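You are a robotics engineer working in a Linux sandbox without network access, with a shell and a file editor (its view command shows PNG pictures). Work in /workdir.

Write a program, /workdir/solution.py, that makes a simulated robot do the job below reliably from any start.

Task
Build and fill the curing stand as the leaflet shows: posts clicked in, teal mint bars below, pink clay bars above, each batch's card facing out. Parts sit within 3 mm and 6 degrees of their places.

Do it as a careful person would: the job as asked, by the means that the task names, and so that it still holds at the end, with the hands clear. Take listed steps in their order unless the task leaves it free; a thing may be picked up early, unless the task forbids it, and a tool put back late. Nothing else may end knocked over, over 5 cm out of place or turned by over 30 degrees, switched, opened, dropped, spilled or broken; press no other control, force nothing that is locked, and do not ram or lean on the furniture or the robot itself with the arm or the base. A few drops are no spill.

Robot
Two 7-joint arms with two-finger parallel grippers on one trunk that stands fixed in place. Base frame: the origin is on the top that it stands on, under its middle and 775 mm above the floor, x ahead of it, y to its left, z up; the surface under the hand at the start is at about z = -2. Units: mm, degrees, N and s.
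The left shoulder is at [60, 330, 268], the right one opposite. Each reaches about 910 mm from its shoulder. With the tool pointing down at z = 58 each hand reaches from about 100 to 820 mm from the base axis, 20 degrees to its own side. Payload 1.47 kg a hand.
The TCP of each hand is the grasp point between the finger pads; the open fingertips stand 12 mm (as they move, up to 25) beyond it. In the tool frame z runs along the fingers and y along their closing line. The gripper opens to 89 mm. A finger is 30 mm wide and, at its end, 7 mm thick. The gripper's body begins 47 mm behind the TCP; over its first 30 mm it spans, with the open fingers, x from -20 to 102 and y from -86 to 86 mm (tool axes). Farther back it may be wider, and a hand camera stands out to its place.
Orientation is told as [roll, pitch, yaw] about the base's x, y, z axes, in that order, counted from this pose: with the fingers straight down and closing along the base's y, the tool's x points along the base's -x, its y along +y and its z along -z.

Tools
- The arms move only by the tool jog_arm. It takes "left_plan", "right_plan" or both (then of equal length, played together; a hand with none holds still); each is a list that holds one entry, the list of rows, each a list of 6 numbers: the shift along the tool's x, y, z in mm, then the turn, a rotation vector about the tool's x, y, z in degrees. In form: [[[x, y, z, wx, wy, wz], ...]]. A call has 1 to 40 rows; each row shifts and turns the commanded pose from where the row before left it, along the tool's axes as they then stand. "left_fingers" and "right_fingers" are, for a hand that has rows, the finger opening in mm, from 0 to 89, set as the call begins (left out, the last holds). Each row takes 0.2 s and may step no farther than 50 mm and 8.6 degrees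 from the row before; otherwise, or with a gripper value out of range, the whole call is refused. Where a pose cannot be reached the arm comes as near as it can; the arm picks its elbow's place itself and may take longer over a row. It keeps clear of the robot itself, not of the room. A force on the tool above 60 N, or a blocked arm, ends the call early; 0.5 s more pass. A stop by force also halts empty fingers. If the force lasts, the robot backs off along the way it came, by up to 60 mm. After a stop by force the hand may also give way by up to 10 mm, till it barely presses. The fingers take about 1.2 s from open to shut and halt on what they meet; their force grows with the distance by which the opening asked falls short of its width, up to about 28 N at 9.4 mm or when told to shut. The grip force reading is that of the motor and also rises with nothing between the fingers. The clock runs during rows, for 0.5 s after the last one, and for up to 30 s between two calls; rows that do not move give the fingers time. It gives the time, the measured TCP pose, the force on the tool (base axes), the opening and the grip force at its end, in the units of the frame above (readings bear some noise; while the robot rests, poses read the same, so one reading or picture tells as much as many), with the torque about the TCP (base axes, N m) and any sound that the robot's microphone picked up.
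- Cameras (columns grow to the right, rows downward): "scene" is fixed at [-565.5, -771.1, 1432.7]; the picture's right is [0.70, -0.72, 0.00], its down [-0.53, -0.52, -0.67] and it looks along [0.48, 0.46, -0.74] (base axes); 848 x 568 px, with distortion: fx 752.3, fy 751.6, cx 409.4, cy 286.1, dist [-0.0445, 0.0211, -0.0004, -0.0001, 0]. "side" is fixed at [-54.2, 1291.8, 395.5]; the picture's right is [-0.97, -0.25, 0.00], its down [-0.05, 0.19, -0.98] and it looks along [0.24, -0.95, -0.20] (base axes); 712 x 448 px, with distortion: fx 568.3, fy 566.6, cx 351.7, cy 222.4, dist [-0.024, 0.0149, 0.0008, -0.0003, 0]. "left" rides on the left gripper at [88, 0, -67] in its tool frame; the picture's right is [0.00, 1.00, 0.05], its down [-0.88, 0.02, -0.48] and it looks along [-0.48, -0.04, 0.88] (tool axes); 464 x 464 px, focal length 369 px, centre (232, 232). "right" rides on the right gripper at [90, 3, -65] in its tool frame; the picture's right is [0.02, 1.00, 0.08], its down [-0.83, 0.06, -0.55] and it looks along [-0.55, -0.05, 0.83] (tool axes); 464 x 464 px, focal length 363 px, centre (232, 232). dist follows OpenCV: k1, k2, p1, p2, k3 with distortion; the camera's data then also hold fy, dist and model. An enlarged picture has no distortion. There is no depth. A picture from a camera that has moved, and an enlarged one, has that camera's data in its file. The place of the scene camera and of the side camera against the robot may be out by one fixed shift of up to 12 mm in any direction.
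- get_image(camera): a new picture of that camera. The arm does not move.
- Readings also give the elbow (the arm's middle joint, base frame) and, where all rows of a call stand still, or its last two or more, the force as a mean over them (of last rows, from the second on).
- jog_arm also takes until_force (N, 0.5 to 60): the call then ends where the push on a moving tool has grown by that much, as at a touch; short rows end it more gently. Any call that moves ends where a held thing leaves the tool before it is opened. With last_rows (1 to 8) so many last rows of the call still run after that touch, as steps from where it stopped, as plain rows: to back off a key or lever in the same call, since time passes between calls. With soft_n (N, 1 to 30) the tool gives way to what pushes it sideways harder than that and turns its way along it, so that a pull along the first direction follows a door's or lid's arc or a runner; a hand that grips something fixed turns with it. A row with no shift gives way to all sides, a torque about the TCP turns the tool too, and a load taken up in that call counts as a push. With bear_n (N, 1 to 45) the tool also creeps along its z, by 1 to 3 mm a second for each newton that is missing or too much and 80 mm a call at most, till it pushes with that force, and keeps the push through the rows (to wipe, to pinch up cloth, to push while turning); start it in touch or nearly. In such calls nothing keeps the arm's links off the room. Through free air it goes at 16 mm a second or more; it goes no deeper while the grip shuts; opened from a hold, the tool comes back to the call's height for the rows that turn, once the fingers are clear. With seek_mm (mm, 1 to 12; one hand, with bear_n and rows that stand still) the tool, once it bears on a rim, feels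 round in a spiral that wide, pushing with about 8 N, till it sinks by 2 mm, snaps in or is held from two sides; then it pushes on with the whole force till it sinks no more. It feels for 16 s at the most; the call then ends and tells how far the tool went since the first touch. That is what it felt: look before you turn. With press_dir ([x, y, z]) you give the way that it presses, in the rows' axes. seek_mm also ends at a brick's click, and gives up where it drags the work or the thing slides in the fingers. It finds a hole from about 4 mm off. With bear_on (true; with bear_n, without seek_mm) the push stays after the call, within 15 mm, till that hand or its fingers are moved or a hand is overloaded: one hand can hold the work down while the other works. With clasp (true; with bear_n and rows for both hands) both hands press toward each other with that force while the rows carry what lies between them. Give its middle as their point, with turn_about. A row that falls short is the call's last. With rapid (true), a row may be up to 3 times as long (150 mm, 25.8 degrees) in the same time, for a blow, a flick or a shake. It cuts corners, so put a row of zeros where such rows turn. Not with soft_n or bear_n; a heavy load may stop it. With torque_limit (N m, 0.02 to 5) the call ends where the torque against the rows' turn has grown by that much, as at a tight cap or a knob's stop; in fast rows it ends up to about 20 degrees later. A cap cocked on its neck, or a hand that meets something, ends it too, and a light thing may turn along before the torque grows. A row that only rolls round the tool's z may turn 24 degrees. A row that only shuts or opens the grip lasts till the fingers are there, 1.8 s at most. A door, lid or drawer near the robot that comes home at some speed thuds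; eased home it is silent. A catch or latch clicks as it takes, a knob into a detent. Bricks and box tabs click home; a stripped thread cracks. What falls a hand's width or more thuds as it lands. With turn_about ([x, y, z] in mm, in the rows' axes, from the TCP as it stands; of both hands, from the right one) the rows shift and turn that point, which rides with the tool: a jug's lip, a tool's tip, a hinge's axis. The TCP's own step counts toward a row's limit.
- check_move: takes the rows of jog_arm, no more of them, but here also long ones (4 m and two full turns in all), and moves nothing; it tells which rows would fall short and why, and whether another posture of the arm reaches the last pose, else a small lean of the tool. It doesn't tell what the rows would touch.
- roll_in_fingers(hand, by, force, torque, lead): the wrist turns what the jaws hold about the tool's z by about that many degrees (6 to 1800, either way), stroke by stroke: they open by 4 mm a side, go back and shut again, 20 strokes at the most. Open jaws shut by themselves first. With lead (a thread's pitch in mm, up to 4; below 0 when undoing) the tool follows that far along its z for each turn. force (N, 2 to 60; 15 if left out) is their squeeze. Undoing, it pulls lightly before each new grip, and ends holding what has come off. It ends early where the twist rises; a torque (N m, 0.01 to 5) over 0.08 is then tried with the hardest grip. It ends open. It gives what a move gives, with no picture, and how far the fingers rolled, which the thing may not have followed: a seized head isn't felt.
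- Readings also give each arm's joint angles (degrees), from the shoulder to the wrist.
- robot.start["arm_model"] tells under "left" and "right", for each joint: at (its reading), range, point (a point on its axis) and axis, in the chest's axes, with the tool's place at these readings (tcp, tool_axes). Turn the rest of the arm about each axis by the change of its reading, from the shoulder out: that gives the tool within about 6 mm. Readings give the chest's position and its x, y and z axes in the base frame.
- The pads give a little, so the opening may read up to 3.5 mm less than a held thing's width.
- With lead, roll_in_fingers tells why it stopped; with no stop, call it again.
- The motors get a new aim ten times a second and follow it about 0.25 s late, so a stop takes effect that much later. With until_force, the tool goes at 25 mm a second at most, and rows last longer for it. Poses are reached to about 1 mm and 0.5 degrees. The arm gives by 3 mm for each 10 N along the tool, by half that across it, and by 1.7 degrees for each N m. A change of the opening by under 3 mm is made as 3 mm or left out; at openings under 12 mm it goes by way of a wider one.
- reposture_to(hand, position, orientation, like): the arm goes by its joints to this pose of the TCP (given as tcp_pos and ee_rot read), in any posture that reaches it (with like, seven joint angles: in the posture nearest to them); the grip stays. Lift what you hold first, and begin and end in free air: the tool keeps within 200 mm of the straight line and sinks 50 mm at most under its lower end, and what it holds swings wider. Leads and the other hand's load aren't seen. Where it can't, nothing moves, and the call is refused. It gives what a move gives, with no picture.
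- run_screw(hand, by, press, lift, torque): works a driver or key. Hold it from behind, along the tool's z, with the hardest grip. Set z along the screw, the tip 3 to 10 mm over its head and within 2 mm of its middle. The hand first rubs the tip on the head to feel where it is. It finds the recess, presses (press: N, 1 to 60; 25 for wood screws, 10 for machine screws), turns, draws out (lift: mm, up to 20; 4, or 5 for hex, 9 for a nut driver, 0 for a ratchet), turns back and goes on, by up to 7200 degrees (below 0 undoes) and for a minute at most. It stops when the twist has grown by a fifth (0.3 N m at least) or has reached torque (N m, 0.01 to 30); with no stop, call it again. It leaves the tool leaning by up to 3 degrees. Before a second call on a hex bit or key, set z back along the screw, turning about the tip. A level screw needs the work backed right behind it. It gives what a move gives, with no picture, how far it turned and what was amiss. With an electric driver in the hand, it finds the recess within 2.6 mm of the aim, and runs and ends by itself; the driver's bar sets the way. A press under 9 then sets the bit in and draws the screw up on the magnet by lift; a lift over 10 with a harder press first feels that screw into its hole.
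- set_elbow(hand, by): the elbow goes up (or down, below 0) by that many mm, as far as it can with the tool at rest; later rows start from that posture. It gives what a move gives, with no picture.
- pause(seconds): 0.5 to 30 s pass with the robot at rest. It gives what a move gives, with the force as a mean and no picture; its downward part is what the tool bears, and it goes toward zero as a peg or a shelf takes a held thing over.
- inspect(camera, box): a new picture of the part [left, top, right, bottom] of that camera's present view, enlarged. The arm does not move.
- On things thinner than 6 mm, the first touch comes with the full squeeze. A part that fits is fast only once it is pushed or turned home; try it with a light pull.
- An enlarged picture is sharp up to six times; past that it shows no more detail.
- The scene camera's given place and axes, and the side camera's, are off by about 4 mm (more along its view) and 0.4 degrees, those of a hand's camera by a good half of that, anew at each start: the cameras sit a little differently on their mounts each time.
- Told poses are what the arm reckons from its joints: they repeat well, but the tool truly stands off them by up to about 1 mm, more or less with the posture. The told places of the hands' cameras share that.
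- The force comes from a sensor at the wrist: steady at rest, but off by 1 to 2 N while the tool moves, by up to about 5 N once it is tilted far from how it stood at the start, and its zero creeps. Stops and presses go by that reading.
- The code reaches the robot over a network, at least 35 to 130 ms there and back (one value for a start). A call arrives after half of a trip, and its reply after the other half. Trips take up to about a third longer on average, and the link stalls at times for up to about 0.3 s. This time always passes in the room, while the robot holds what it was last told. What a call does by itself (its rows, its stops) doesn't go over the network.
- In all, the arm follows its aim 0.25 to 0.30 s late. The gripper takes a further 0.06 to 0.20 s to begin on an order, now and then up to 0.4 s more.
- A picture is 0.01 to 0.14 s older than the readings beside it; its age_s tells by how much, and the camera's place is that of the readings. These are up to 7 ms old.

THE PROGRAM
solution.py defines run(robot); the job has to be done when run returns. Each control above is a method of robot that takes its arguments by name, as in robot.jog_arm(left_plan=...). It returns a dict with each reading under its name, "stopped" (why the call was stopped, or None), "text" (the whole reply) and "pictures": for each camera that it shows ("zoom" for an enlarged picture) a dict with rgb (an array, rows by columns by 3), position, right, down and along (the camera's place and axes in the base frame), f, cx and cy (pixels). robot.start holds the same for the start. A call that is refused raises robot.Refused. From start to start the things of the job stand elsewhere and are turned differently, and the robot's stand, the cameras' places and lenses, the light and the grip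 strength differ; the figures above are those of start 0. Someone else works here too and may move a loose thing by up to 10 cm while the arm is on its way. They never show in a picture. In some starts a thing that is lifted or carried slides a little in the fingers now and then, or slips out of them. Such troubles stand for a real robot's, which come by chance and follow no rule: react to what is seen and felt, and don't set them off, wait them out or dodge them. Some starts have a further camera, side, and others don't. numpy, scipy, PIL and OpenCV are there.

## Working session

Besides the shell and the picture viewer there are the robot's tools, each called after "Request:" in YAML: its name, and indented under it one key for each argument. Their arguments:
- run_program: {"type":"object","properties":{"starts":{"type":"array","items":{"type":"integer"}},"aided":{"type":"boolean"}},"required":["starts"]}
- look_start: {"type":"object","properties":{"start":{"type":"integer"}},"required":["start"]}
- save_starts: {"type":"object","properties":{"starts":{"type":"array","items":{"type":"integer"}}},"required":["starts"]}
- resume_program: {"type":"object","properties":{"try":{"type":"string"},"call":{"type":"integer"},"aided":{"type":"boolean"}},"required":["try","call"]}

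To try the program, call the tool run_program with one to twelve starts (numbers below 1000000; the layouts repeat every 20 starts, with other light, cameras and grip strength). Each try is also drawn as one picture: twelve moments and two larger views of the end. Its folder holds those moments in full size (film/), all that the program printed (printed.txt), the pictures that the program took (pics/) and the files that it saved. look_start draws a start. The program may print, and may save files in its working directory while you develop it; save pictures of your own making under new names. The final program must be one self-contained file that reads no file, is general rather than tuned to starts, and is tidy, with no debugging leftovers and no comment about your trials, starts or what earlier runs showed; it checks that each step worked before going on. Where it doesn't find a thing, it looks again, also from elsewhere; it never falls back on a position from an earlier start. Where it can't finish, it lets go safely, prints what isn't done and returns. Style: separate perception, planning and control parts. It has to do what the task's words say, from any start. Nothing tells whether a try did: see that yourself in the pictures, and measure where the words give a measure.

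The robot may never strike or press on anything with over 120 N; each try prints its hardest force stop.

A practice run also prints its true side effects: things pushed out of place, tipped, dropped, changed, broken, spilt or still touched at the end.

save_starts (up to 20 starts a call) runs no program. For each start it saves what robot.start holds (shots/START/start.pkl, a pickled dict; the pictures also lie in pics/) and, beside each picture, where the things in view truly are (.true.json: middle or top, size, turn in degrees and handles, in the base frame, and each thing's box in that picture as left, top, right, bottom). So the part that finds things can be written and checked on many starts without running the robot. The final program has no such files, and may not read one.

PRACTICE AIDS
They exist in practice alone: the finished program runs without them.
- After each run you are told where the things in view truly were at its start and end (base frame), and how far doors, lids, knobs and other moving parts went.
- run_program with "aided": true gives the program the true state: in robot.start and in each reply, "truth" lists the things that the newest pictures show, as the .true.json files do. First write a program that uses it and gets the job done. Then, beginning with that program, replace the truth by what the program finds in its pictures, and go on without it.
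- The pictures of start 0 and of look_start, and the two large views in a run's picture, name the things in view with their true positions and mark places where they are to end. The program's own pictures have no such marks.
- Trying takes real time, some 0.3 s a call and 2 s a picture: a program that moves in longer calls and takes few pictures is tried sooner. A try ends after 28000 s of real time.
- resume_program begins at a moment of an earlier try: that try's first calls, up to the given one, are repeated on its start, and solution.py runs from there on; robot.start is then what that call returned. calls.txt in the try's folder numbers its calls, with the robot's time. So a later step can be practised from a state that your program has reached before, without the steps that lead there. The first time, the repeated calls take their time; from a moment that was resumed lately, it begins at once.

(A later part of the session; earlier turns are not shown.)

```bash
cd /workdir && cat src/34_scene.py src/40_seats.py src/50_space.py src/52_transfer.py
```

```text
# ======================================================================================
# Perception: the scene
# ======================================================================================

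PARTS = {"upper shelf": (Shelf, "wood", 1), "mint bar": (Bar, "mint", 6), "clay bar": (Bar, "clay", 6),
         "post": (Post, "brown", 4), "mint card": (Card, "streak", 1), "clay card": (Card, "streak", 1)}


class Scene:
    """What is known about the table and the things on it."""

    def __init__(self, base):
        self.base, self.scale = base, base.shape.scale
        self.ground = base.pose @ shift(z=-Base.THICKNESS * self.scale[2])
        self.floor = origin(self.ground)[2]
        self.things, self.seated, self.clutter = [], [], []
        self.last_seen = None
        # Until the table has been surveyed, the arms keep out of all space in which something may stand.
        self.table = Box.spanning(self.ground, (-900, -700, -40), (900, 400, 135))
        self.fixtures = [Box.spanning(self.ground, (-270, front, 0), (270, 400, top)) for front, top in ((130, 230), (190, 320))]
        self.wall = Box.spanning(self.ground, (-1500, 330, 0), (1500, 600, 1500))

    def survey(self, views):
        self.table = find_table(views, self.ground)
        back = apply(inverse(self.ground), self.table.corners())[:, 1].max()
        self.wall = Box.spanning(self.ground, (-1500, back, 0), (1500, back + 200, 1500))
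        self.fixtures = find_leaflet(views, self.ground)
        self.find_missing(views)
        self.find_missing(views, tumbled=True)
        feet = [apply(inverse(self.ground) @ post.pose, -Post.LENGTH * self.scale * EZ) for post in self.named("post")]
        cups = [Box.spanning(self.ground @ shift(*foot[:2]), *Post.CUP * self.scale) for foot in feet]
        self.clutter = cups + find_clutter(views, self.area(170), self.screens() + [cup.grown(10) for cup in cups])

    def named(self, name):
        return [thing for thing in self.things if thing.name == name]

    def missing(self):
        """How many things of each name have no known place."""
        counts = {name: count - len(self.named(name)) for name, (_, _, count) in PARTS.items()}
        return {name: count for name, count in counts.items() if count > 0}

    def obstacles(self, without=None):
        things = [self.base] + [thing for thing in self.things if thing is not without]
        return Obstacles([self.table, self.wall] + self.fixtures + self.clutter + [box for thing in things for box in thing.boxes])

    @contextmanager
    def without(self, thing):
        """The scene as it would be if the thing were gone."""
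        self.things.remove(thing)
        yield
        self.things.append(thing)

    def screens(self, without=None):
        things = [thing for thing in [self.base] + self.things if thing is not without]
        return self.fixtures + [box for thing in things for box in thing.screens]

    def area(self, height, around=None):
        """The space over the table, or over its part around a point."""
        corners = apply(inverse(self.ground), self.table.corners())[:, :2]
        low, high = corners.min(0) + 12, corners.max(0) - 12
        if around is not None:
            middle = np.clip(apply(inverse(self.ground), around)[:2], low, high)
            low, high = np.maximum(low, middle - 230), np.minimum(high, middle + 230)
        return Box.spanning(self.ground, (*low, -4), (*high, height))

    def bears(self, thing):
        """Whether a thing rests on the table or on another thing, rather than in it or in the air."""
        height = thing.shape.underside(thing.pose) - self.floor
        return height > -5 and (height < 20 or overlap(thing.boxes, self.screens(thing)) > -4)

    def find_missing(self, views, around=None, tumbled=False):
        for name, count in self.missing().items():
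            shape, colour, _ = PARTS[name]
            kind = Thing(name, shape(self.scale), colour)
            if shape is Card:
                self.find_cards(views, around)
            elif tumbled:
                self.add(search(kind, views, self.area(260, around), None, self, count))
            else:
                floor = self.floor + shape.PERCH * self.scale[2]
                self.add(search(kind, views, self.area(shape.HEADROOM, around), floor, self, count))

    def find_cards(self, views, around):
        kind = Thing("card", WaitingCard(self.scale), "streak")
        count = sum(PARTS[name][0] is Card for name in self.missing())
        for found in search(kind, views, self.area(70, around), self.floor, self, count) if count else []:
            batch, pose = read_card(found, views, self.screens())
            if f"{batch} card" in self.missing():
                self.add([Thing(f"{batch} card", found.shape, found.colour, pose)])

    def add(self, things):
        """Notes things that were found, and drops the clutter that they had been taken for."""
        self.things += things
        for thing in things:
            self.clutter = [box for box in self.clutter
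                            if box.size[2] < 30 or np.linalg.norm((origin(box.pose) - thing.middle)[:2]) > 30]

    def is_roofed(self, thing):
        """Whether a thing is part of the stand and has the upper shelf over it."""
        return thing in self.seated and any(shelf in self.seated and thing.position[2] < shelf.position[2] + 2
                                            for shelf in self.named("upper shelf") if shelf is not thing)

    def confirm(self, thing, views, needed=0.5):
        """Updates the place of a thing that the views should show, or forgets it if it is not there."""
        screens = self.screens(thing)
        views = [view for view in views if in_sight(thing, view, screens) > 0.3]
        if len(views) < 1 + (thing in self.seated) or self.is_roofed(thing):
            return
        rating, fitted = best_fit(thing, views, screens, (thing.shape.RESTING, LOOSE if len(views) > 1 else ASKEW))
        if thing in self.seated:
            in_place = staying(thing, views, screens)
            if in_place > 0.45 or (rating < max(in_place + 0.4, 0.7) and presence(thing, views) > -0.2):
                return
            self.seated.remove(thing)
        if rating < needed:
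            self.lose(thing)
        elif rating > 0.45:
            thing.pose = fitted.pose

    def lose(self, thing):
        self.things.remove(thing)
        self.last_seen = thing.position

    def take(self, thing):
        """Notes that a thing has left its place."""
        if isinstance(thing.shape, WaitingCard):
            self.clutter.append(thing.boxes[1])
            thing.shape = Card(self.scale)
        self.lose(thing)


# ======================================================================================
# Planning: where the parts belong
# ======================================================================================

@dataclass(eq=False)
class Seat:
    """A place for a part of that name, on a rack or on the table. The part goes so deep into it."""
    name: str
    pose: np.ndarray
    rack: Thing = None
    depth: float = 0.0

    def misfit(self, thing):
        """How far a thing is from sitting here, as a share of 3 mm or of 6 degrees."""
        tilt = min(np.linalg.norm(step_between(self.pose @ turned, thing.pose)[3:]) for turned in thing.shape.SYMMETRIES)
        if isinstance(thing.shape, Post):
            tilt = angle_between(thing.pose[:3, 2], EZ)
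        return max(np.linalg.norm(thing.position - origin(self.pose)) / 3, tilt / 6)


def seats_for(name, scene):
    """The places that the leaflet shows for the parts of that name."""
    racks = scene.named("upper shelf") if name.startswith("clay") else [scene.base]
    points, depth = {Bar: (lattice(Rack.POCKETS, [0], [Rack.POCKET_FLOOR + Bar.HEIGHT / 2]), Rack.POCKET_DEPTH),
                     Card: (lattice([0], [Rack.SLOT_LINE], [Rack.SLOT_FLOOR]), Rack.SLOT_MOUTH - Rack.SLOT_FLOOR),
                     Post: (Rack.CORNERS + Post.LENGTH * EZ, Base.SOCKET_DEPTH),
                     Shelf: (lattice([0], [0], [Post.LENGTH]), Post.PIN_LENGTH)}[PARTS[name][0]]
    return [Seat(name, rack.pose @ shift(*point * scene.scale), rack, depth * scene.scale[2])
            for rack in racks for point in points]


# ======================================================================================
# Planning: free space, postures and routes
# ======================================================================================

FAR = 60.0
CHANCE = np.random.default_rng(0)


def separation(poses_a, halves_a, poses_b, halves_b):
    """For pairs of cuboids, the widest gap along any axis that can part them."""
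    axes_a, axes_b = poses_a[:, :3, :3].transpose(0, 2, 1), poses_b[:, :3, :3].transpose(0, 2, 1)
    crossed = np.cross(axes_a[:, :, None], axes_b[:, None]).reshape(-1, 9, 3)
    axes = unit(np.concatenate([axes_a, axes_b, crossed + 1e-6], 1))
    between = abs(axes @ (poses_a - poses_b)[:, :3, 3:])
    spans = abs(axes @ poses_a[:, :3, :3]) @ halves_a[..., None] + abs(axes @ poses_b[:, :3, :3]) @ halves_b[..., None]
    return (between - spans)[..., 0].max(1)


class Obstacles:
    """Cuboids that the hands and their loads must keep off."""

    def __init__(self, boxes):
        self.boxes = boxes
        self.poses, self.halves = stack_boxes(boxes)
        self.axes = self.poses[:, :3, :3].transpose(2, 1, 0).astype(np.float32, order="C")
        self.middles = np.einsum("jik,ki->jk", self.axes, self.poses[:, :3, 3]).astype(np.float32)

    def distances(self, points):
        """From points of any shape to each cuboid."""
        flat = points.reshape(-1, 3).astype(np.float32)
        squares = sum(np.maximum(abs(flat @ axes - middles) - halves, 0) ** 2
                      for axes, middles, halves in zip(self.axes, self.middles, self.halves.T.astype(np.float32)))
        return np.sqrt(squares).reshape(*points.shape[:-1], len(self.boxes))

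    def gaps(self, tools, shape):
        """For each tool pose, the least gap of the cuboids that ride on the tool."""
        local, halves = stack_boxes(shape)
        placed = np.reshape(tools, (-1, 1, 4, 4)) @ local
        close = self.distances(placed[..., :3, 3]) < np.linalg.norm(halves, axis=1)[:, None] + FAR / 2
        pose, part, other = np.nonzero(close)
        gaps = np.full(len(placed), FAR / 2)
        if len(pose):
            np.minimum.at(gaps, pose, separation(placed[pose, part], halves[part], self.poses[other], self.halves[other]))
        return gaps


class Space:
    """Where one arm can be, among the obstacles and the rest of the robot, and without the postures to shun."""
    MOST_FOLDED = 174.0
    TRAVEL_GAP = 22.0

    def __init__(self, chain, obstacles, other_arm, load=(), shunned=()):
        self.chain, self.obstacles = chain, obstacles
        self.hand = Obstacles(gripper_shape(45.0) + [box.grown(-4) for box in load])
        self.others = np.r_[other_arm + [0, 0, 0, 5], MAST_BALLS]
        self.shunned = np.reshape(shunned, (-1, 7))

    def room(self, joints):
        """For each posture, how much room the arm has beyond what it needs."""
        joints = np.atleast_2d(joints)
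        centres, radii, tools = self.chain.balls(joints), ARM_BALLS[:, 4], self.chain.tool(joints)
        column, girth = centres[:, COLUMN_BALLS], radii[COLUMN_BALLS]
        robot = np.concatenate([column, np.tile(self.others[:, :3], (len(joints), 1, 1))], 1)
        in_tool = (robot - tools[:, None, :3, 3]) @ tools[:, :3, :3]
        hand = self.hand.distances(in_tool).min(2) - np.r_[girth, self.others[:, 3]]
        wrist = np.linalg.norm(centres[:, WRIST_BALLS, None] - column[:, None], axis=3) - girth - radii[WRIST_BALLS, None]
        links = np.linalg.norm(centres[:, 8:, None] - self.others[:, :3], axis=3) - self.others[:, 3] - radii[8:, None]
        room = self.obstacles.distances(centres[:, 11:]).min(2) - radii[11:]
        # The robot keeps its own distance between links, so the first 20 mm of that room are doubtful.
        apart = np.interp(np.minimum(wrist.min((1, 2)), links.min((1, 2))) - 26, [-200, 0, 20, 200], [-200, 0, 4, 184])
        return np.min([hand.min(1) - 24, apart, room.min(1) - 15,
                       4 * (self.MOST_FOLDED - joints[:, 3]), 4 * (joints[:, 3] - 28)], axis=0)

    def strain(self, joints):
        """How awkward each posture is; infinite where the arm has no room."""
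        room, slack = self.room(joints), self.chain.slack(joints)
        cost = (abs(joints[:, 2]) / 40 + np.maximum(0, 18 - slack).sum(1) / 6 + np.maximum(0, 20 - abs(joints[:, 5])) / 8
                + np.interp(room, [0, 4, 30], [8, 2.2, 0]) + 5 * (abs(joints[:, None] - self.shunned).max(2) < 15).sum(1))
        return np.where((room > 0) & (slack.min(1) > 2), cost, np.inf)

    def posture(self, poses, near=None):
        """The best posture for the first pose from which straight moves reach the others, and its cost."""
        starts = joints = self.chain.postures(poses[0])
        if not len(starts):
            return None, np.inf
        cost = self.strain(starts)
        for pose in poses[1:]:
            joints, reached = self.chain.solve(pose, joints, rounds=8)
            cost = np.maximum(cost, np.where(reached, self.strain(joints), np.inf))
        if near is not None:
            cost = cost + abs(starts - near).max(1) / 200
        best = np.argmin(cost)
        return (starts[best], cost[best]) if np.isfinite(cost[best]) else (None, np.inf)

    def passable(self, start, end, shape):
        """Whether all joints can turn evenly from one posture to the other. Only near tight ends may the way be tight."""
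        joints = even_turn(start, end)
        tools = self.chain.tool(joints)
        path = tools[:, :3, 3]
        gaps = self.obstacles.gaps(tools, shape)
        needed = np.minimum(*(gaps[i] - 3 + 0.1 * np.linalg.norm(path - path[i], axis=1) for i in (0, -1)))
        if (gaps < np.minimum(needed, self.TRAVEL_GAP)).any():
            return False
        room = self.room(joints)
        return room.min() >= min(0, *room[[0, -1]]) - 4

    def roomy(self, joints, shape):
        """Those of the postures at which the arm may stop on its way."""
        return joints[np.isfinite(self.strain(joints)) & (self.obstacles.gaps(self.chain.tool(joints), shape) > 12)]

    def waypoints(self, start, goal):
        """Postures above both ends, and drawn-in postures between them."""
        found = []
        for joints in (start, goal):
            pose = self.chain.tool(joints)[0]
            away = [raised(pose, height) for height in (45, 100, 170, 260)] + [raised(pose @ shift(z=-110), 40)]
            for target in away:
                solved, reached = self.chain.solve(target, joints)
                found += list(solved[reached])
        swings = [joints[0] + joints[2] for joints in (start, (start + goal) / 2, goal)]
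        for swing, roll in zip(swings, np.linspace(start[6], goal[6], 3)):
            found += [[swing, lift, 0, fold, 0, 180 - lift - fold, roll] for lift, fold in ((-25, 135), (-45, 120))]
        return np.array(found)

    def route(self, start, goal, shape, visited=()):
        """The postures to pass on a free way, or None. Visited postures and more and more chance ones are taken in."""
        if self.passable(start, goal, shape):
            return [goal]
        nodes, verdicts = np.r_[[start, goal], self.roomy(self.waypoints(start, goal), shape)], {(0, 1): False}
        for known in (visited, (), (), (), ()):
            way = self.quickest(nodes, shape, verdicts)
            if way:
                return list(nodes[way[1:]])
            near = nodes[np.r_[[0, 1] * 6, CHANCE.integers(len(nodes), size=12)]]
            near = near + CHANCE.normal(size=near.shape) * [20, 20, 15, 20, 25, 25, 50]
            nodes = np.r_[nodes, np.reshape(known, (-1, 7)), self.roomy(near, shape)]
        return None

    def quickest(self, nodes, shape, verdicts):
        """The quickest free way from the first node to the second, or None. The verdicts keep which legs are free."""
        tolls = np.minimum(self.strain(nodes), 30) / 10
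        times = 1 + abs(nodes[:, None] - nodes).max(2) / 50 + tolls + tolls[:, None]
        while len(verdicts) < 600:
            for leg in [leg for leg, free in verdicts.items() if not free]:
                times[leg] = times[leg[::-1]] = np.inf
            lengths, onward = csgraph.dijkstra(times, indices=1, return_predecessors=True)
            if not np.isfinite(lengths[0]):
                break
            way = [0]
            while way[-1] != 1:
                way.append(onward[way[-1]])
            legs = [leg for leg in (tuple(sorted(pair)) for pair in zip(way, way[1:])) if leg not in verdicts]
            if not legs:
                return way
            leg = min(legs)
            verdicts[leg] = self.passable(*nodes[list(leg)], shape)
        return None


def even_turn(start, end):
    """The postures that an arm passes when all its joints turn evenly."""
    return np.linspace(start, end, 3 + int(max(abs(end - start)[:6].max() / 2.5, abs(end - start)[6] / 8)))


def gripper_shape(opening):
    return finger_boxes(opening) + hand_boxes(opening)


# ======================================================================================
# Planning: how to take a part and how to set it down
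# ======================================================================================

HOVER, LOOK = 95.0, 55.0
PITCHES = (0, 10, -10, 20, -20, 30, -30, 42, -42, 55, -55, 66, -66)


@dataclass
class Handling:
    """How far the open fingers stand off a kind of part, and how near they may come to other things."""
    taking: float
    leaving: float
    least_gap: float


HANDLING = {Bar: Handling(7.0, 3.5, 1.5), Post: Handling(7.0, 4.0, 1.5), Shelf: Handling(6.0, 3.0, 1.5),
            Card: Handling(6.0, 2.0, -3.0)}


def handling(thing):
    return HANDLING[PARTS[thing.name][0]]


def backed_off(tool, distance):
    """The pose from which the fingers come down to a grip without moving along their closing line."""
    return shift(*distance * unit(EZ - tool[2, 1] * tool[:3, 1])) @ tool


def slant(tool):
    return angle_between(tool[:3, 2], -EZ)


def slant_cost(tool):
    return slant(tool) / 15 + max(0, slant(tool) - 50) / 4


@dataclass(eq=False)
class Reach:
    """A pose of the tool, and the posture in which the arm hovers over it."""
    tool: np.ndarray
    posture: np.ndarray
    cost: float


@dataclass(eq=False)
class Placing:
    seat: Seat
    goal: np.ndarray
    reach: Reach


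@dataclass(eq=False)
class Picking:
    hand: str
    thing: Thing
    width: float
    reach: Reach
    seats: list
    cost: float


def first(results):
    return next(filter(None, results), None)


def cheapest(options, evaluate):
    """The best result for options that come with a least cost; evaluate gives a cost and a result, or None.

    The costlier the best result so far, the more further options are tried.
    """
    best, result, further = np.inf, None, 0
    for least, option in sorted(options, key=lambda entry: entry[0]):
        if least >= best or further > 6 + 4 * best:
            break
        outcome = evaluate(least, *option)
        further += result is not None
        if outcome and outcome[0] < best:
            best, result = outcome
    return result


class Planner:
    """Chooses hand, grip and seat. It counts on the other arm being parked."""

    def __init__(self, scene, chains, shunned):
        self.scene, self.chains, self.shunned = scene, chains, shunned
        self.parked = {hand: self.parking(chain) for hand, chain in chains.items()}

    def parking(self, chain):
        """A posture with the hand high up beside the robot, and the elbow out of the other arm's way."""
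        space, side = Space(chain, self.scene.obstacles(), np.zeros((0, 4))), np.sign(chain.shoulder[1])
        options = []
        for out, swing, yaw in itertools.product((400, 310, 220), side * np.array([105, 80, 130, 155]), (180, 90, -90)):
            pose = level_pose(chain.shoulder * [1, 1, 0], swing) @ tool_pose([out, 0, 380], yaw)
            posture, strain = space.posture([pose])
            options.append((strain - out / 100 - space.obstacles.gaps(pose, gripper_shape(FULL_OPENING))[0], posture))
        return min(options, key=lambda option: option[0])[1]

    def space(self, hand, obstacles):
        other = HANDS[1 - HANDS.index(hand)]
        return Space(self.chains[hand], obstacles, self.chains[other].body(self.parked[other]), (), self.shunned[hand])

    def stretch(self, hand, tool):
        """The cost of reaching far; infinite beyond the arm's length."""
        distance = np.linalg.norm(apply(tool, -150 * EZ) - self.chains[hand].shoulder)
        return max(0.0, distance - 450) / 200 if distance < 770 else np.inf

    @staticmethod
    def tightness(tools, opening, obstacles, least_gap):
        """For each tool pose, the cost of how near the hand comes to things on its way there."""
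        paths = np.array([[backed_off(tool, distance) for distance in (0, 20, 45, 70, HOVER)] for tool in tools])
        fingers, hand = (obstacles.gaps(paths, shape).reshape(len(tools), -1).min(1)
                         for shape in (finger_boxes(opening), hand_boxes(opening)))
        cost = np.maximum(0, 9 - fingers) / 4 + np.maximum(0, 22 - hand) / 8
        return np.where((fingers > least_gap) & (hand > 7), cost, np.inf)

    def grips(self, thing, obstacles):
        """Cost, tool pose and width of each grip for which the hand has room."""
        for pinch in thing.shape.pinches(thing.pose[2, :3]):
            axis, point = thing.pose[:3, :3] @ pinch.axis, apply(thing.pose, pinch.point)
            if abs(axis[2]) < 0.72:
                down, tools = unit(axis[2] * axis - EZ), []
                for closing, pitch in itertools.product((axis, -axis), PITCHES):
                    tips = shift(*point)
                    tips[:3, :3] = np.c_[np.cross(closing, down), closing, down]
                    lift = max(0, PAD_WIDTH / 2 * np.sin(np.radians(abs(pitch))) + 2.5 - pinch.below)
                    tools.append(tips @ nudge([0, 0, -lift, 0, pitch, 0]) @ shift(z=-fingertip_depth(pinch.width)))
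                opening = min(pinch.width + 2 * handling(thing).taking, FULL_OPENING)
                for tool, cost in zip(tools, self.tightness(tools, opening, obstacles, 1.0)):
                    if np.isfinite(cost):
                        yield cost + pinch.cost + slant_cost(tool), tool, pinch.width

    def placing(self, hand, thing, held, width, seats):
        """The best way to bring a thing, which has the pose held in the tool frame, to one of the seats."""
        obstacles, ways = self.scene.obstacles(thing), []
        for (index, seat), turned in itertools.product(enumerate(seats), thing.shape.SYMMETRIES):
            tool = seat.pose @ turned @ inverse(held)
            cost = index / 30 + slant_cost(tool) + self.stretch(hand, tool)
            if np.isfinite(cost) and slant(tool) < (35 if seat.rack and isinstance(thing.shape, Bar) else 75):
                ways.append((cost, seat, seat.pose @ turned, tool))
        if not ways:
            return None
        rules, space = handling(thing), self.space(hand, obstacles)
        tightness = np.maximum(*(self.tightness([way[3] for way in ways], opening, obstacles, rules.least_gap)
                                 for opening in (width, width + 2 * rules.leaving)))

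        def evaluate(least, seat, goal, tool):
            posture, strain = space.posture([backed_off(tool, HOVER), tool])
            return least + strain, Placing(seat, goal, Reach(tool, posture, least + strain))

        return cheapest([(way[0] + cost, way[1:]) for way, cost in zip(ways, tightness)], evaluate)

    def picking(self, things, seats, busy_hand, whim=0.0):
        """The best way to take one of the things to one of the seats. A whim varies the choice after a failure."""
        options = []
        for thing in things:
            obstacles = self.scene.obstacles(thing)
            for (cost, tool, width), hand in itertools.product(self.grips(thing, obstacles), HANDS):
                cost += self.stretch(hand, tool) + 0.6 * (hand != busy_hand) + whim * CHANCE.random()
                options.append((cost, (hand, thing, obstacles, tool, width)))

        def evaluate(least, hand, thing, obstacles, tool, width):
            posture, strain = self.space(hand, obstacles).posture([backed_off(tool, HOVER), tool])
            placing = posture is not None and self.placing(hand, thing, inverse(tool) @ thing.pose, width, seats)
            if placing:
                cost = least + strain + placing.reach.cost
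                return cost, Picking(hand, thing, width, Reach(tool, posture, strain), seats, cost)
            return None

        return cheapest(options, evaluate)

    def next_transfer(self, things, seats, busy_hand, whim):
        """Brings one of the things to a seat, or else to a free spot for a new grip, or else takes a neighbour away."""
        def aside(thing):
            return first(self.picking([thing], free, busy_hand, whim) for free in self.free_seats(thing))

        def onward():
            return self.picking(things, seats, busy_hand, whim) or first(map(aside, things))

        scene, picking = self.scene, onward()
        distances = {other: min(np.linalg.norm((other.position - thing.position)[:2]) for thing in things)
                     for other in scene.things if other not in scene.seated + things and other.shape.FREE_STANCES}
        for other in sorted(distances, key=distances.get):
            if not picking and distances[other] < 200:
                with scene.without(other):
                    helps = onward()
                picking = helps and aside(other)
        return picking

    def free_seats(self, thing):
        """Places on the table where a thing can rest free, if possible in easy reach; one list for each stance."""
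        scene, shoulders = self.scene, np.array([chain.shoulder for chain in self.chains.values()])
        spots = apply(scene.ground, lattice(range(-600, 601, 25), range(-500, 201, 25), [10]))
        spots = spots[scene.area(200).distance(spots + 90 * EZ) < -60]
        others = Obstacles([box for box in scene.obstacles().boxes if box is not scene.table])
        reaches = np.linalg.norm((spots[:, None] - shoulders)[..., :2], axis=2)
        room = np.min([others.distances(spots).min(1), reaches.min(1) - 110,
                       np.linalg.norm(spots - MAST_BALLS[0, :3], axis=1) - 90], axis=0)
        costs = (np.maximum(abs(reaches - 460) - 180, 0).sum(1) / 100 + np.maximum(120 - room, 0) / 25
                 + np.linalg.norm(spots - thing.position, axis=1) / 1000)
        chosen = []
        for index in np.argsort(costs):
            if room[index] > 70 and len(chosen) < 8 and all(np.linalg.norm(spots[index] - spot) > 70 for spot in chosen):
                chosen.append(spots[index])
        for stance, yaws in thing.shape.FREE_STANCES:
            middle = thing.at(stance).middle
            resting = shift(-middle[0], -middle[1], scene.floor - thing.shape.underside(stance)) @ stance
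            yield [Seat(thing.name, level_pose([*spot[:2], 0], yaw) @ resting) for spot in chosen for yaw in yaws]

    def pressing(self, thing, point, yaws, busy_hand):
        """The hand and the reach for pressing on a point of a thing with shut fingertips, at the first yaw that suits."""
        obstacles = self.scene.obstacles(thing)
        tools = [tool_pose(point + fingertip_depth(0) * EZ, yaw) for yaw in yaws]
        costs = self.tightness(tools, 0, obstacles, 0.0) + np.arange(len(tools)) / 6

        def evaluate(least, hand, tool):
            posture, strain = self.space(hand, obstacles).posture([backed_off(tool, LOOK), tool])
            return least + strain, (hand, Reach(tool, posture, strain))

        return cheapest([(cost + 3 * (hand != busy_hand), (hand, tool)) for cost, tool in zip(costs, tools) for hand in HANDS],
                        evaluate)
```

```bash
cd /workdir && cat src/60_arm.py src/62_pilot.py src/64_fitting.py
```

```text
# ======================================================================================
# Control: arms and cameras
# ======================================================================================

class Trouble(Exception):
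    """A step did not work out; the job looks again and goes on."""


class Slip(Exception):
    """A held thing has left the fingers."""


class Rig:
    """The robot and its latest readings."""

    def __init__(self, robot):
        self.robot = robot
        self.readings, self.clicked = dict(robot.start), False
        self.arms = [Arm(self, hand) for hand in HANDS]

    def call(self, control, **arguments):
        reply = getattr(self.robot, control)(**arguments)
        self.readings.update(reply)
        self.clicked |= any(line.startswith("heard") and ("snap" in line or "click" in line)
                            for line in reply["text"].splitlines())
        return reply

    def arm(self, hand):
        return self.arms[HANDS.index(hand)]

    def other(self, arm):
        return self.arms[1 - self.arms.index(arm)]

    def balls(self, looking=None):
        """Balls that cover the robot, but for the hand that looks."""
        bodies = [arm.chain.body(arm.joints)[:len(ARM_BALLS) if arm is looking else None] for arm in self.arms]
        return np.concatenate(bodies + [MAST_BALLS])


class Arm:
    """One arm with its gripper and camera."""
    STILL = [0.0] * 6

    def __init__(self, rig, hand):
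        self.rig, self.hand = rig, hand
        start = rig.robot.start
        self.chain = Chain(start["arm_model"][hand], np.array(start["chest position"]))
        picture = rig.robot.get_image(camera=hand)["pictures"][hand]
        self.mount = Mount(inverse(self.pose) @ camera_pose(picture))
        self.focal, self.centre = picture["f"], np.array([picture["cx"], picture["cy"]])
        self.picture_size = np.array(picture["rgb"].shape[1::-1])
        self.aim, self.load, self.least_opening = self.pose, [], 0.0
        self.shunned, self.visited = [], []

    def reading(self, name):
        return np.array(self.rig.readings[f"{self.hand}_{name}"], float)

    @property
    def pose(self):
        pose = shift(*self.reading("tcp_pos"))
        pose[:3, :3] = Rotation.from_euler("xyz", self.reading("ee_rot"), degrees=True).as_matrix()
        return pose @ TOOL_DOWN

    @property
    def joints(self):
        return self.reading("joint angles")

    @property
    def opening(self):
        return float(self.reading("width"))

    @property
    def force(self):
        return self.reading("force")

    @property
    def shape(self):
        return gripper_shape(self.opening) + self.load

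    def call(self, control, **arguments):
        """Gives the robot an order for this arm, and notices if its load is gone afterwards."""
        reply = self.rig.call(control, **arguments)
        if self.load and ("left the tool" in (reply["stopped"] or "") or self.opening < self.least_opening):
            self.aim, self.load = self.pose, []
            raise Slip
        return reply

    def jog(self, rows, opening=None, **options):
        """Plays the rows, in several calls if need be, and returns the last reply."""
        if opening is not None:
            options[f"{self.hand}_fingers"] = float(np.clip(opening, 0, FULL_OPENING))
        for first in range(0, len(rows), 40):
            options[f"{self.hand}_plan"] = [np.array(rows[first:first + 40], float).tolist()]
            reply = self.call("jog_arm", **options)
            if reply["stopped"]:
                break
        start = self.aim
        for row in rows:
            self.aim = self.aim @ nudge(row)
        if reply["stopped"]:
            way = origin(self.aim) - origin(start)
            self.aim = blend(start, self.aim, (origin(self.pose) - origin(start)) @ way / (way @ way + 1e-6))
        give = 1.5 if reply["stopped"] else 6.0 + np.linalg.norm(self.force)
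        if "bear_n" in options or "soft_n" in options or not self.is_at(self.aim, give):
            self.aim = self.pose
        return reply

    def is_at(self, pose, within):
        return abs(step_between(pose, self.pose)).max() < within

    def rows_through(self, poses, stride=25.0, swing=7.0):
        """Rows from the commanded pose through the given ones, none longer than stride and swing."""
        rows = []
        for start, end in zip([self.aim] + poses, poses):
            step = step_between(start, end)
            count = 1 + int(max(np.linalg.norm(step[:3]) / stride, np.linalg.norm(step[3:]) / swing))
            marks = [blend(start, end, share) for share in np.linspace(0, 1, count + 1)]
            rows += [step_between(a, b) for a, b in zip(marks, marks[1:])]
        return rows

    def slide(self, pose, opening=None, stride=25.0, swing=7.0, rest=0, **options):
        """Moves straight to a pose and stands still for some rows."""
        return self.jog(self.rows_through([pose], stride, swing) + [self.STILL] * rest, opening, **options)

    def back_off(self, distance, gently):
        """Rises away from a grip, slowly over the first part of the way."""
        rows = self.rows_through([backed_off(self.aim, gently)], 7)
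        return self.jog(rows + self.rows_through([backed_off(self.aim, distance - gently)]) + [self.STILL])

    def trim(self, pose, points, within):
        """Shifts sideways until the points that ride on the tool are where the pose puts them."""
        for _ in range(6):
            error = (apply(self.pose, points) - apply(pose, points)).mean(0) * [1, 1, 0]
            if np.linalg.norm(error) < within:
                break
            aim = shift(*-0.5 * error) @ self.aim
            self.jog(self.rows_through([raised(aim, 1.5), aim]))

    def set_fingers(self, opening):
        return self.jog([self.STILL] * 2, opening)

    def reposture(self, joints):
        """Goes to a posture by the joints. Returns the reply, or None if the robot declines."""
        pose = self.chain.tool(joints)[0]
        angles = Rotation.from_matrix((pose @ TOOL_DOWN)[:3, :3]).as_euler("xyz", degrees=True)
        try:
            reply = self.call("reposture_to", hand=self.hand, position=origin(pose).tolist(),
                              orientation=angles.tolist(), like=joints.tolist())
        except self.rig.robot.Refused:
            return None
        self.aim = pose if not reply["stopped"] and self.is_at(pose, 6.0) else self.pose
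        return reply

    def follow(self, poses):
        """Leads the tool through the poses if the robot says that it can, and tells whether it arrived."""
        rows = self.rows_through(list(poses))[:40]
        if "fall short" not in self.rig.robot.check_move(**{f"{self.hand}_plan": [np.array(rows).tolist()]})["text"]:
            self.jog(rows)
        return self.is_at(poses[-1], 4.0)

    def picture(self, points=None):
        """A picture from the hand, enlarged around the given points if there are any."""
        if points is None:
            return self.rig.robot.get_image(camera=self.hand)["pictures"][self.hand]
        local = apply(inverse(self.pose @ self.mount.pose), points)
        pixels = local[:, :2] / np.maximum(local[:, 2:], 10) * self.focal + self.centre
        low, high = np.clip([pixels.min(0), pixels.max(0)], 0, self.picture_size)
        half = np.clip((high - low).max() / 2, self.picture_size.min() / 11, self.picture_size.min() / 2)
        middle = np.clip((low + high) / 2, half, self.picture_size - half)
        box = [int(edge) for edge in np.r_[middle - half, middle + half]]
        return self.rig.robot.inspect(camera=self.hand, box=box)["pictures"]["zoom"]

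    def view(self, points=None):
        return View(self.picture(points), self.rig.balls(self), self.mount, self.opening)

    def fingertip_views(self):
        """Enlarged pictures of each fingertip at two openings, each with the fingers that it shows."""
        pairs = []
        for opening in (30.0, FULL_OPENING):
            self.set_fingers(opening)
            for side in (1, -1):
                tip = [0, side * (opening / 2 + 3), fingertip_depth(opening) - 8]
                view = View(self.picture(apply(self.pose, tip + 20 * BALL_POINTS)), [], self.mount)
                pairs.append((view, Thing("fingers", Fingertips(self.opening), "", view.tool)))
        return pairs


class Pilot:
    """Moves one arm at a time through free space, with the other one parked."""

    def __init__(self, rig):
        self.rig = rig
        self.scene = self.planner = None

    def adopt(self, scene):
        arms = self.rig.arms
        self.scene = scene
        self.planner = Planner(scene, {arm.hand: arm.chain for arm in arms}, {arm.hand: arm.shunned for arm in arms})

    def space(self, arm):
        other = self.rig.other(arm)
        obstacles = self.scene.obstacles() if self.scene else UNSEEN_ROOM
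        return Space(arm.chain, obstacles, other.chain.body(other.joints), arm.load, arm.shunned)

    def travel(self, arm, posture):
        """Takes the arm to a posture. One that it cannot get to is shunned from then on."""
        for _ in range(2):
            there = abs(posture - arm.joints).max() < 1
            route = [] if there else self.space(arm).route(arm.joints, posture, arm.shape, arm.visited[-8:])
            halt = posture if route is None else next((joints for joints in route if not self.swing(arm, joints)), None)
            if halt is None:
                arm.visited += route
                return
            arm.shunned.append(halt)
        raise Trouble(f"the {arm.hand} arm found no free way")

    def swing(self, arm, joints, halvings=2):
        """Turns all joints evenly and tells whether that worked. A way that bows far or is declined is gone in parts."""
        tools = arm.chain.tool(even_turn(arm.joints, joints))
        path = tools[:, :3, 3]
        chord = np.linspace(path[0], path[-1], len(path))
        if np.linalg.norm(path - chord, axis=1).max() < 170 and path[:, 2].min() > chord[:, 2].min() - 35:
            reply = arm.reposture(joints)
            if reply is not None:
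                return not reply["stopped"]
            if not halvings:
                return arm.follow(tools[1:])
            halvings -= 1
        return all(self.swing(arm, part, halvings) for part in ((arm.joints + joints) / 2, joints))

    def park(self, arm):
        self.travel(arm, self.planner.parked[arm.hand])

    def face(self, arm, target, distance, angles):
        """Turns the hand's camera on a target from one of several directions, each a heading and a slant."""
        space, sight, options = self.space(arm), unit([0, -0.15, 1]), []
        along = arm.mount.pose[:3, :3] @ sight
        for yaw, lean in angles:
            pose = tool_pose([0, 0, 0], yaw, heading([along[2], -along[0]]) - lean)
            pose = shift(*target - apply(pose @ arm.mount.pose, distance * sight)) @ pose
            if space.obstacles.gaps(pose, arm.shape)[0] > 15:
                posture, cost = space.posture([pose], arm.joints)
                options += [(cost + abs(lean - angles[0][1]) / 10, posture)] if cost < 6 else []
        for _, posture in sorted(options, key=lambda option: option[0])[:3]:
            with suppress(Trouble):
                self.travel(arm, posture)
                arm.set_fingers(FULL_OPENING)
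                return True
        return False


UNSEEN_ROOM = Obstacles([Box.spanning(np.eye(4), (-1500, -1500, -40), (1500, 1500, 180))])
FROM_ABOVE = list(itertools.product(range(0, 360, 45), (0, 22)))


class Lookout:
    """Takes the pictures from which the scene is known."""
    SURVEY_SPOTS = np.array([(170, -270, 0), (170, 20, 0), (380, 200, 0), (480, 40, 0), (450, -250, 0)], float)

    def __init__(self, pilot):
        self.pilot, self.rig = pilot, pilot.rig
        self.sides = dict(zip(self.rig.arms, (-1, 1)))
        self.not_found = {}

    def get_to_know(self):
        base, views = self.measure_base()
        scene = Scene(base)
        scene.survey(views)
        self.pilot.adopt(scene)
        return scene

    def measure_base(self):
        """Finds and measures the base and corrects the cameras on it. Gives the base and views of the whole table."""
        base, views, fingertips = self.find_base()
        self.pilot.adopt(Scene(base))
        wide, close = views + self.survey_views(), []
        for turned in (0, 35, -35):
            for arm in self.rig.arms:
                self.study_base(arm, turned, wide, close)
            measured = calibrate(calibrate(base, wide, fingertips, (10, 6, 3)), wide + close, fingertips, (3, 1.5, 1))
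            if all(support(measured, [view for view in close if view.mount is arm.mount]) > 0.6 for arm in self.rig.arms):
                return measured, wide
            for arm in self.rig.arms:
                arm.mount.correction = np.eye(4)
        raise Trouble("the base could not be measured")

    def find_base(self):
        views, fingertips = [], []
        for ahead, aside, yaw in ((400, 130, 25), (330, 300, 0), (480, 200, 45)):
            for arm, side in self.sides.items():
                if self.pilot.face(arm, np.array([ahead, -side * aside, 0]), 600, [(side * yaw, 16)]):
                    views.append(arm.view())
            fingertips = fingertips or [pair for arm in self.rig.arms for pair in arm.fingertip_views()]
            base = find_base(views)
            if base:
                return calibrate(base, views, fingertips, (10, 6, 3, 1.5)), views, fingertips
        raise Trouble("the base is not in sight")

    def study_base(self, arm, turned, wide, close):
        """Adds views of the whole base and of both of its ends from several sides."""
        ground = self.pilot.scene.ground
        self.pilot.park(self.rig.other(arm))
        for around, lean in ((20, 25), (90, 30), (160, 0), (90, -20)):
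            yaw = heading(ground[:3, 1]) + self.sides[arm] * around + turned
            if self.pilot.face(arm, apply(ground, 20 * EZ), 410, [(yaw + extra, lean) for extra in (0, 20, -20)]):
                wide.append(arm.view())
                close += [arm.view(apply(ground, [end, 0, 20]) + 60 * BALL_POINTS) for end in (-150, 150)]

    def survey_views(self, scatter=0.0):
        views = []
        for arm, side in self.sides.items():
            self.pilot.park(self.rig.other(arm))
            for spot in self.SURVEY_SPOTS * [side, 1, 1]:
                target = apply(self.pilot.scene.ground, spot + CHANCE.uniform(-scatter, scatter, 3) * [1, 1, 0])
                if self.pilot.face(arm, target, 520, FROM_ABOVE):
                    views.append(arm.view())
        return views

    def views_around(self, point):
        """Views of a place from up to four sides."""
        views, first = [], CHANCE.uniform(0, 90)
        for arm in sorted(self.rig.arms, key=lambda arm: abs(np.linalg.norm((point - arm.chain.shoulder)[:2]) - 380)):
            for yaw in first + np.arange(0, 360, 90) if len(views) < 3 else []:
                self.pilot.park(self.rig.other(arm))
                if self.pilot.face(arm, point, 430, [(yaw, 20), (yaw + 180, -20), (yaw + 30, 12)]):
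                    views.append(arm.view())
        return views

    def look_around(self, point):
        scene = self.pilot.scene
        point = np.r_[point[:2], scene.floor + 40]
        self.update(self.views_around(point), point)

    def find_missing(self):
        """Looks where something was last seen, and then all over the table from new places."""
        scene = self.pilot.scene
        if scene.last_seen is not None:
            self.look_around(scene.last_seen)
        if scene.missing():
            self.update(self.survey_views(scatter=70), None)
        self.not_found = scene.missing()

    def update(self, views, around):
        scene = self.pilot.scene
        for thing in list(scene.things):
            if around is None or np.linalg.norm((thing.position - around)[:2]) < 200:
                scene.confirm(thing, views)
        for tumbled in (False, True) if views else ():
            scene.find_missing(views, around, tumbled)


# ======================================================================================
# Control: putting a held part into its seat
# ======================================================================================

def height_over(arm, tool):
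    return origin(arm.pose)[2] - origin(tool)[2]


def touch_down(arm, tool, depth, foot, within):
    """Lowers the held part until it meets something, and tells how far that is above its seat."""
    above = raised(tool, depth + 6)
    if not arm.slide(above, stride=5, until_force=5)["stopped"]:
        arm.trim(above, foot, within)
        arm.slide(raised(arm.aim, -depth - 11), stride=1.5, until_force=4)
    return height_over(arm, tool)


def press(arm, force, done):
    """Presses straight down, harder and harder, until done or at that force, and lets up again."""
    start = arm.aim
    for _ in range(16):
        if done() or arm.force[2] > force:
            break
        astray = np.clip(origin(arm.pose) - origin(start) - 0.3 * arm.force, -3, 3)
        arm.slide(shift(-astray[0], -astray[1], -3) @ arm.aim, stride=2.5)
    arm.slide(raised(start, height_over(arm, start)), stride=6)


def set_down(arm, thing, held, tool, depth):
    """Lowers a part into its place. Where it catches on the way in, it is pressed lightly."""
    if 2 < touch_down(arm, tool, depth, [origin(held)], 0.7) < depth - 1.5:
        press(arm, 8, lambda: height_over(arm, tool) < 1.5)
    return abs(height_over(arm, tool)) < 3.5


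def seat_post(arm, post, held, tool, depth):
    """Sticks the post into its socket, where it may still have to be pressed home."""
    foot = apply(held, [-Post.LENGTH * post.shape.scale * EZ])
    if depth - 5 < touch_down(arm, tool, depth, foot, 0.8) < depth + 5:
        arm.jog([arm.STILL] * 3, bear_n=8, seek_mm=4, press_dir=(-arm.pose[2, :3]).tolist())
    return height_over(arm, tool) < depth - 6


def dip(arm, above, depth, across):
    """Lowers the held part from above a rim to a depth below it. If it meets the rim, it feels across for the opening."""
    bottom, lowest = raised(arm.aim, -above - depth), depth
    steps = list(np.diff([0.0, -0.8, -1.5, 0.8, 1.5, 2.2, -2.2, -2.9, 2.9, 0.0]))
    while steps:
        touched = arm.slide(raised(arm.aim, bottom[2, 3] - arm.aim[2, 3]), stride=1, until_force=3)["stopped"]
        height = height_over(arm, bottom)
        if not touched or height < 1.5:
            return True
        if height > lowest - 0.7:
            arm.slide(shift(*steps.pop(0) * across) @ arm.aim)
        lowest = min(lowest, height)
    return False


def edge_up(arm, way, most):
    """Shifts along a way in small steps, by so much at most, until the held part just meets something."""
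    before = arm.force
    for _ in range(round(most / 0.6)):
        arm.slide(shift(*0.6 * way) @ arm.aim)
        if (before - arm.force) @ way > 1.5:
            arm.slide(shift(*-0.7 * way) @ arm.aim)
            break


def seat_card(arm, card, held, tool, depth):
    """Feels for the holder's top, dips one corner into the slot, slides it to the slot's end, and swings the rest in.

    Meanwhile the card leans forward, which keeps the rear finger off the bars.
    """
    goal, tilt = tool @ held, 9
    end = min((1, -1), key=lambda side: slant(goal @ turn(y=-tilt * side) @ inverse(held)))
    corner = shift(x=-end * Card.WIDTH / 2 * card.shape.scale[0])

    def swung(pose, **angles):
        return pose @ held @ corner @ turn(**angles) @ inverse(held @ corner)

    def over(height, back):
        return swung(goal @ shift(4 * end, back, depth + height) @ turn(x=3.5) @ inverse(held), y=-tilt * end)

    arm.slide(over(20, -3), stride=8, swing=3, until_force=4)
    if not arm.slide(over(-6, -3), stride=1.5, until_force=3)["stopped"]:
        return False
    rim = height_over(arm, over(0, -3))
    arm.jog(arm.rows_through([over(rim + 2, -3), over(rim + 2, 0)], 2), until_force=8)
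    if not dip(arm, 2, 5, goal[:3, 1]):
        return False
    edge_up(arm, -end * goal[:3, 0], 9)
    arm.slide(swung(arm.aim, y=tilt * end), stride=1.5, swing=1.5)
    arm.slide(raised(arm.aim, -depth), stride=1.5, until_force=5)
    press(arm, 5, lambda: height_over(arm, tool) < rim + 1.5)
    arm.slide(swung(arm.aim, x=-3.5), swing=1)
    return height_over(arm, tool) < rim + 3.5


SEATING = {Bar: set_down, Post: seat_post, Shelf: set_down, Card: seat_card}
```

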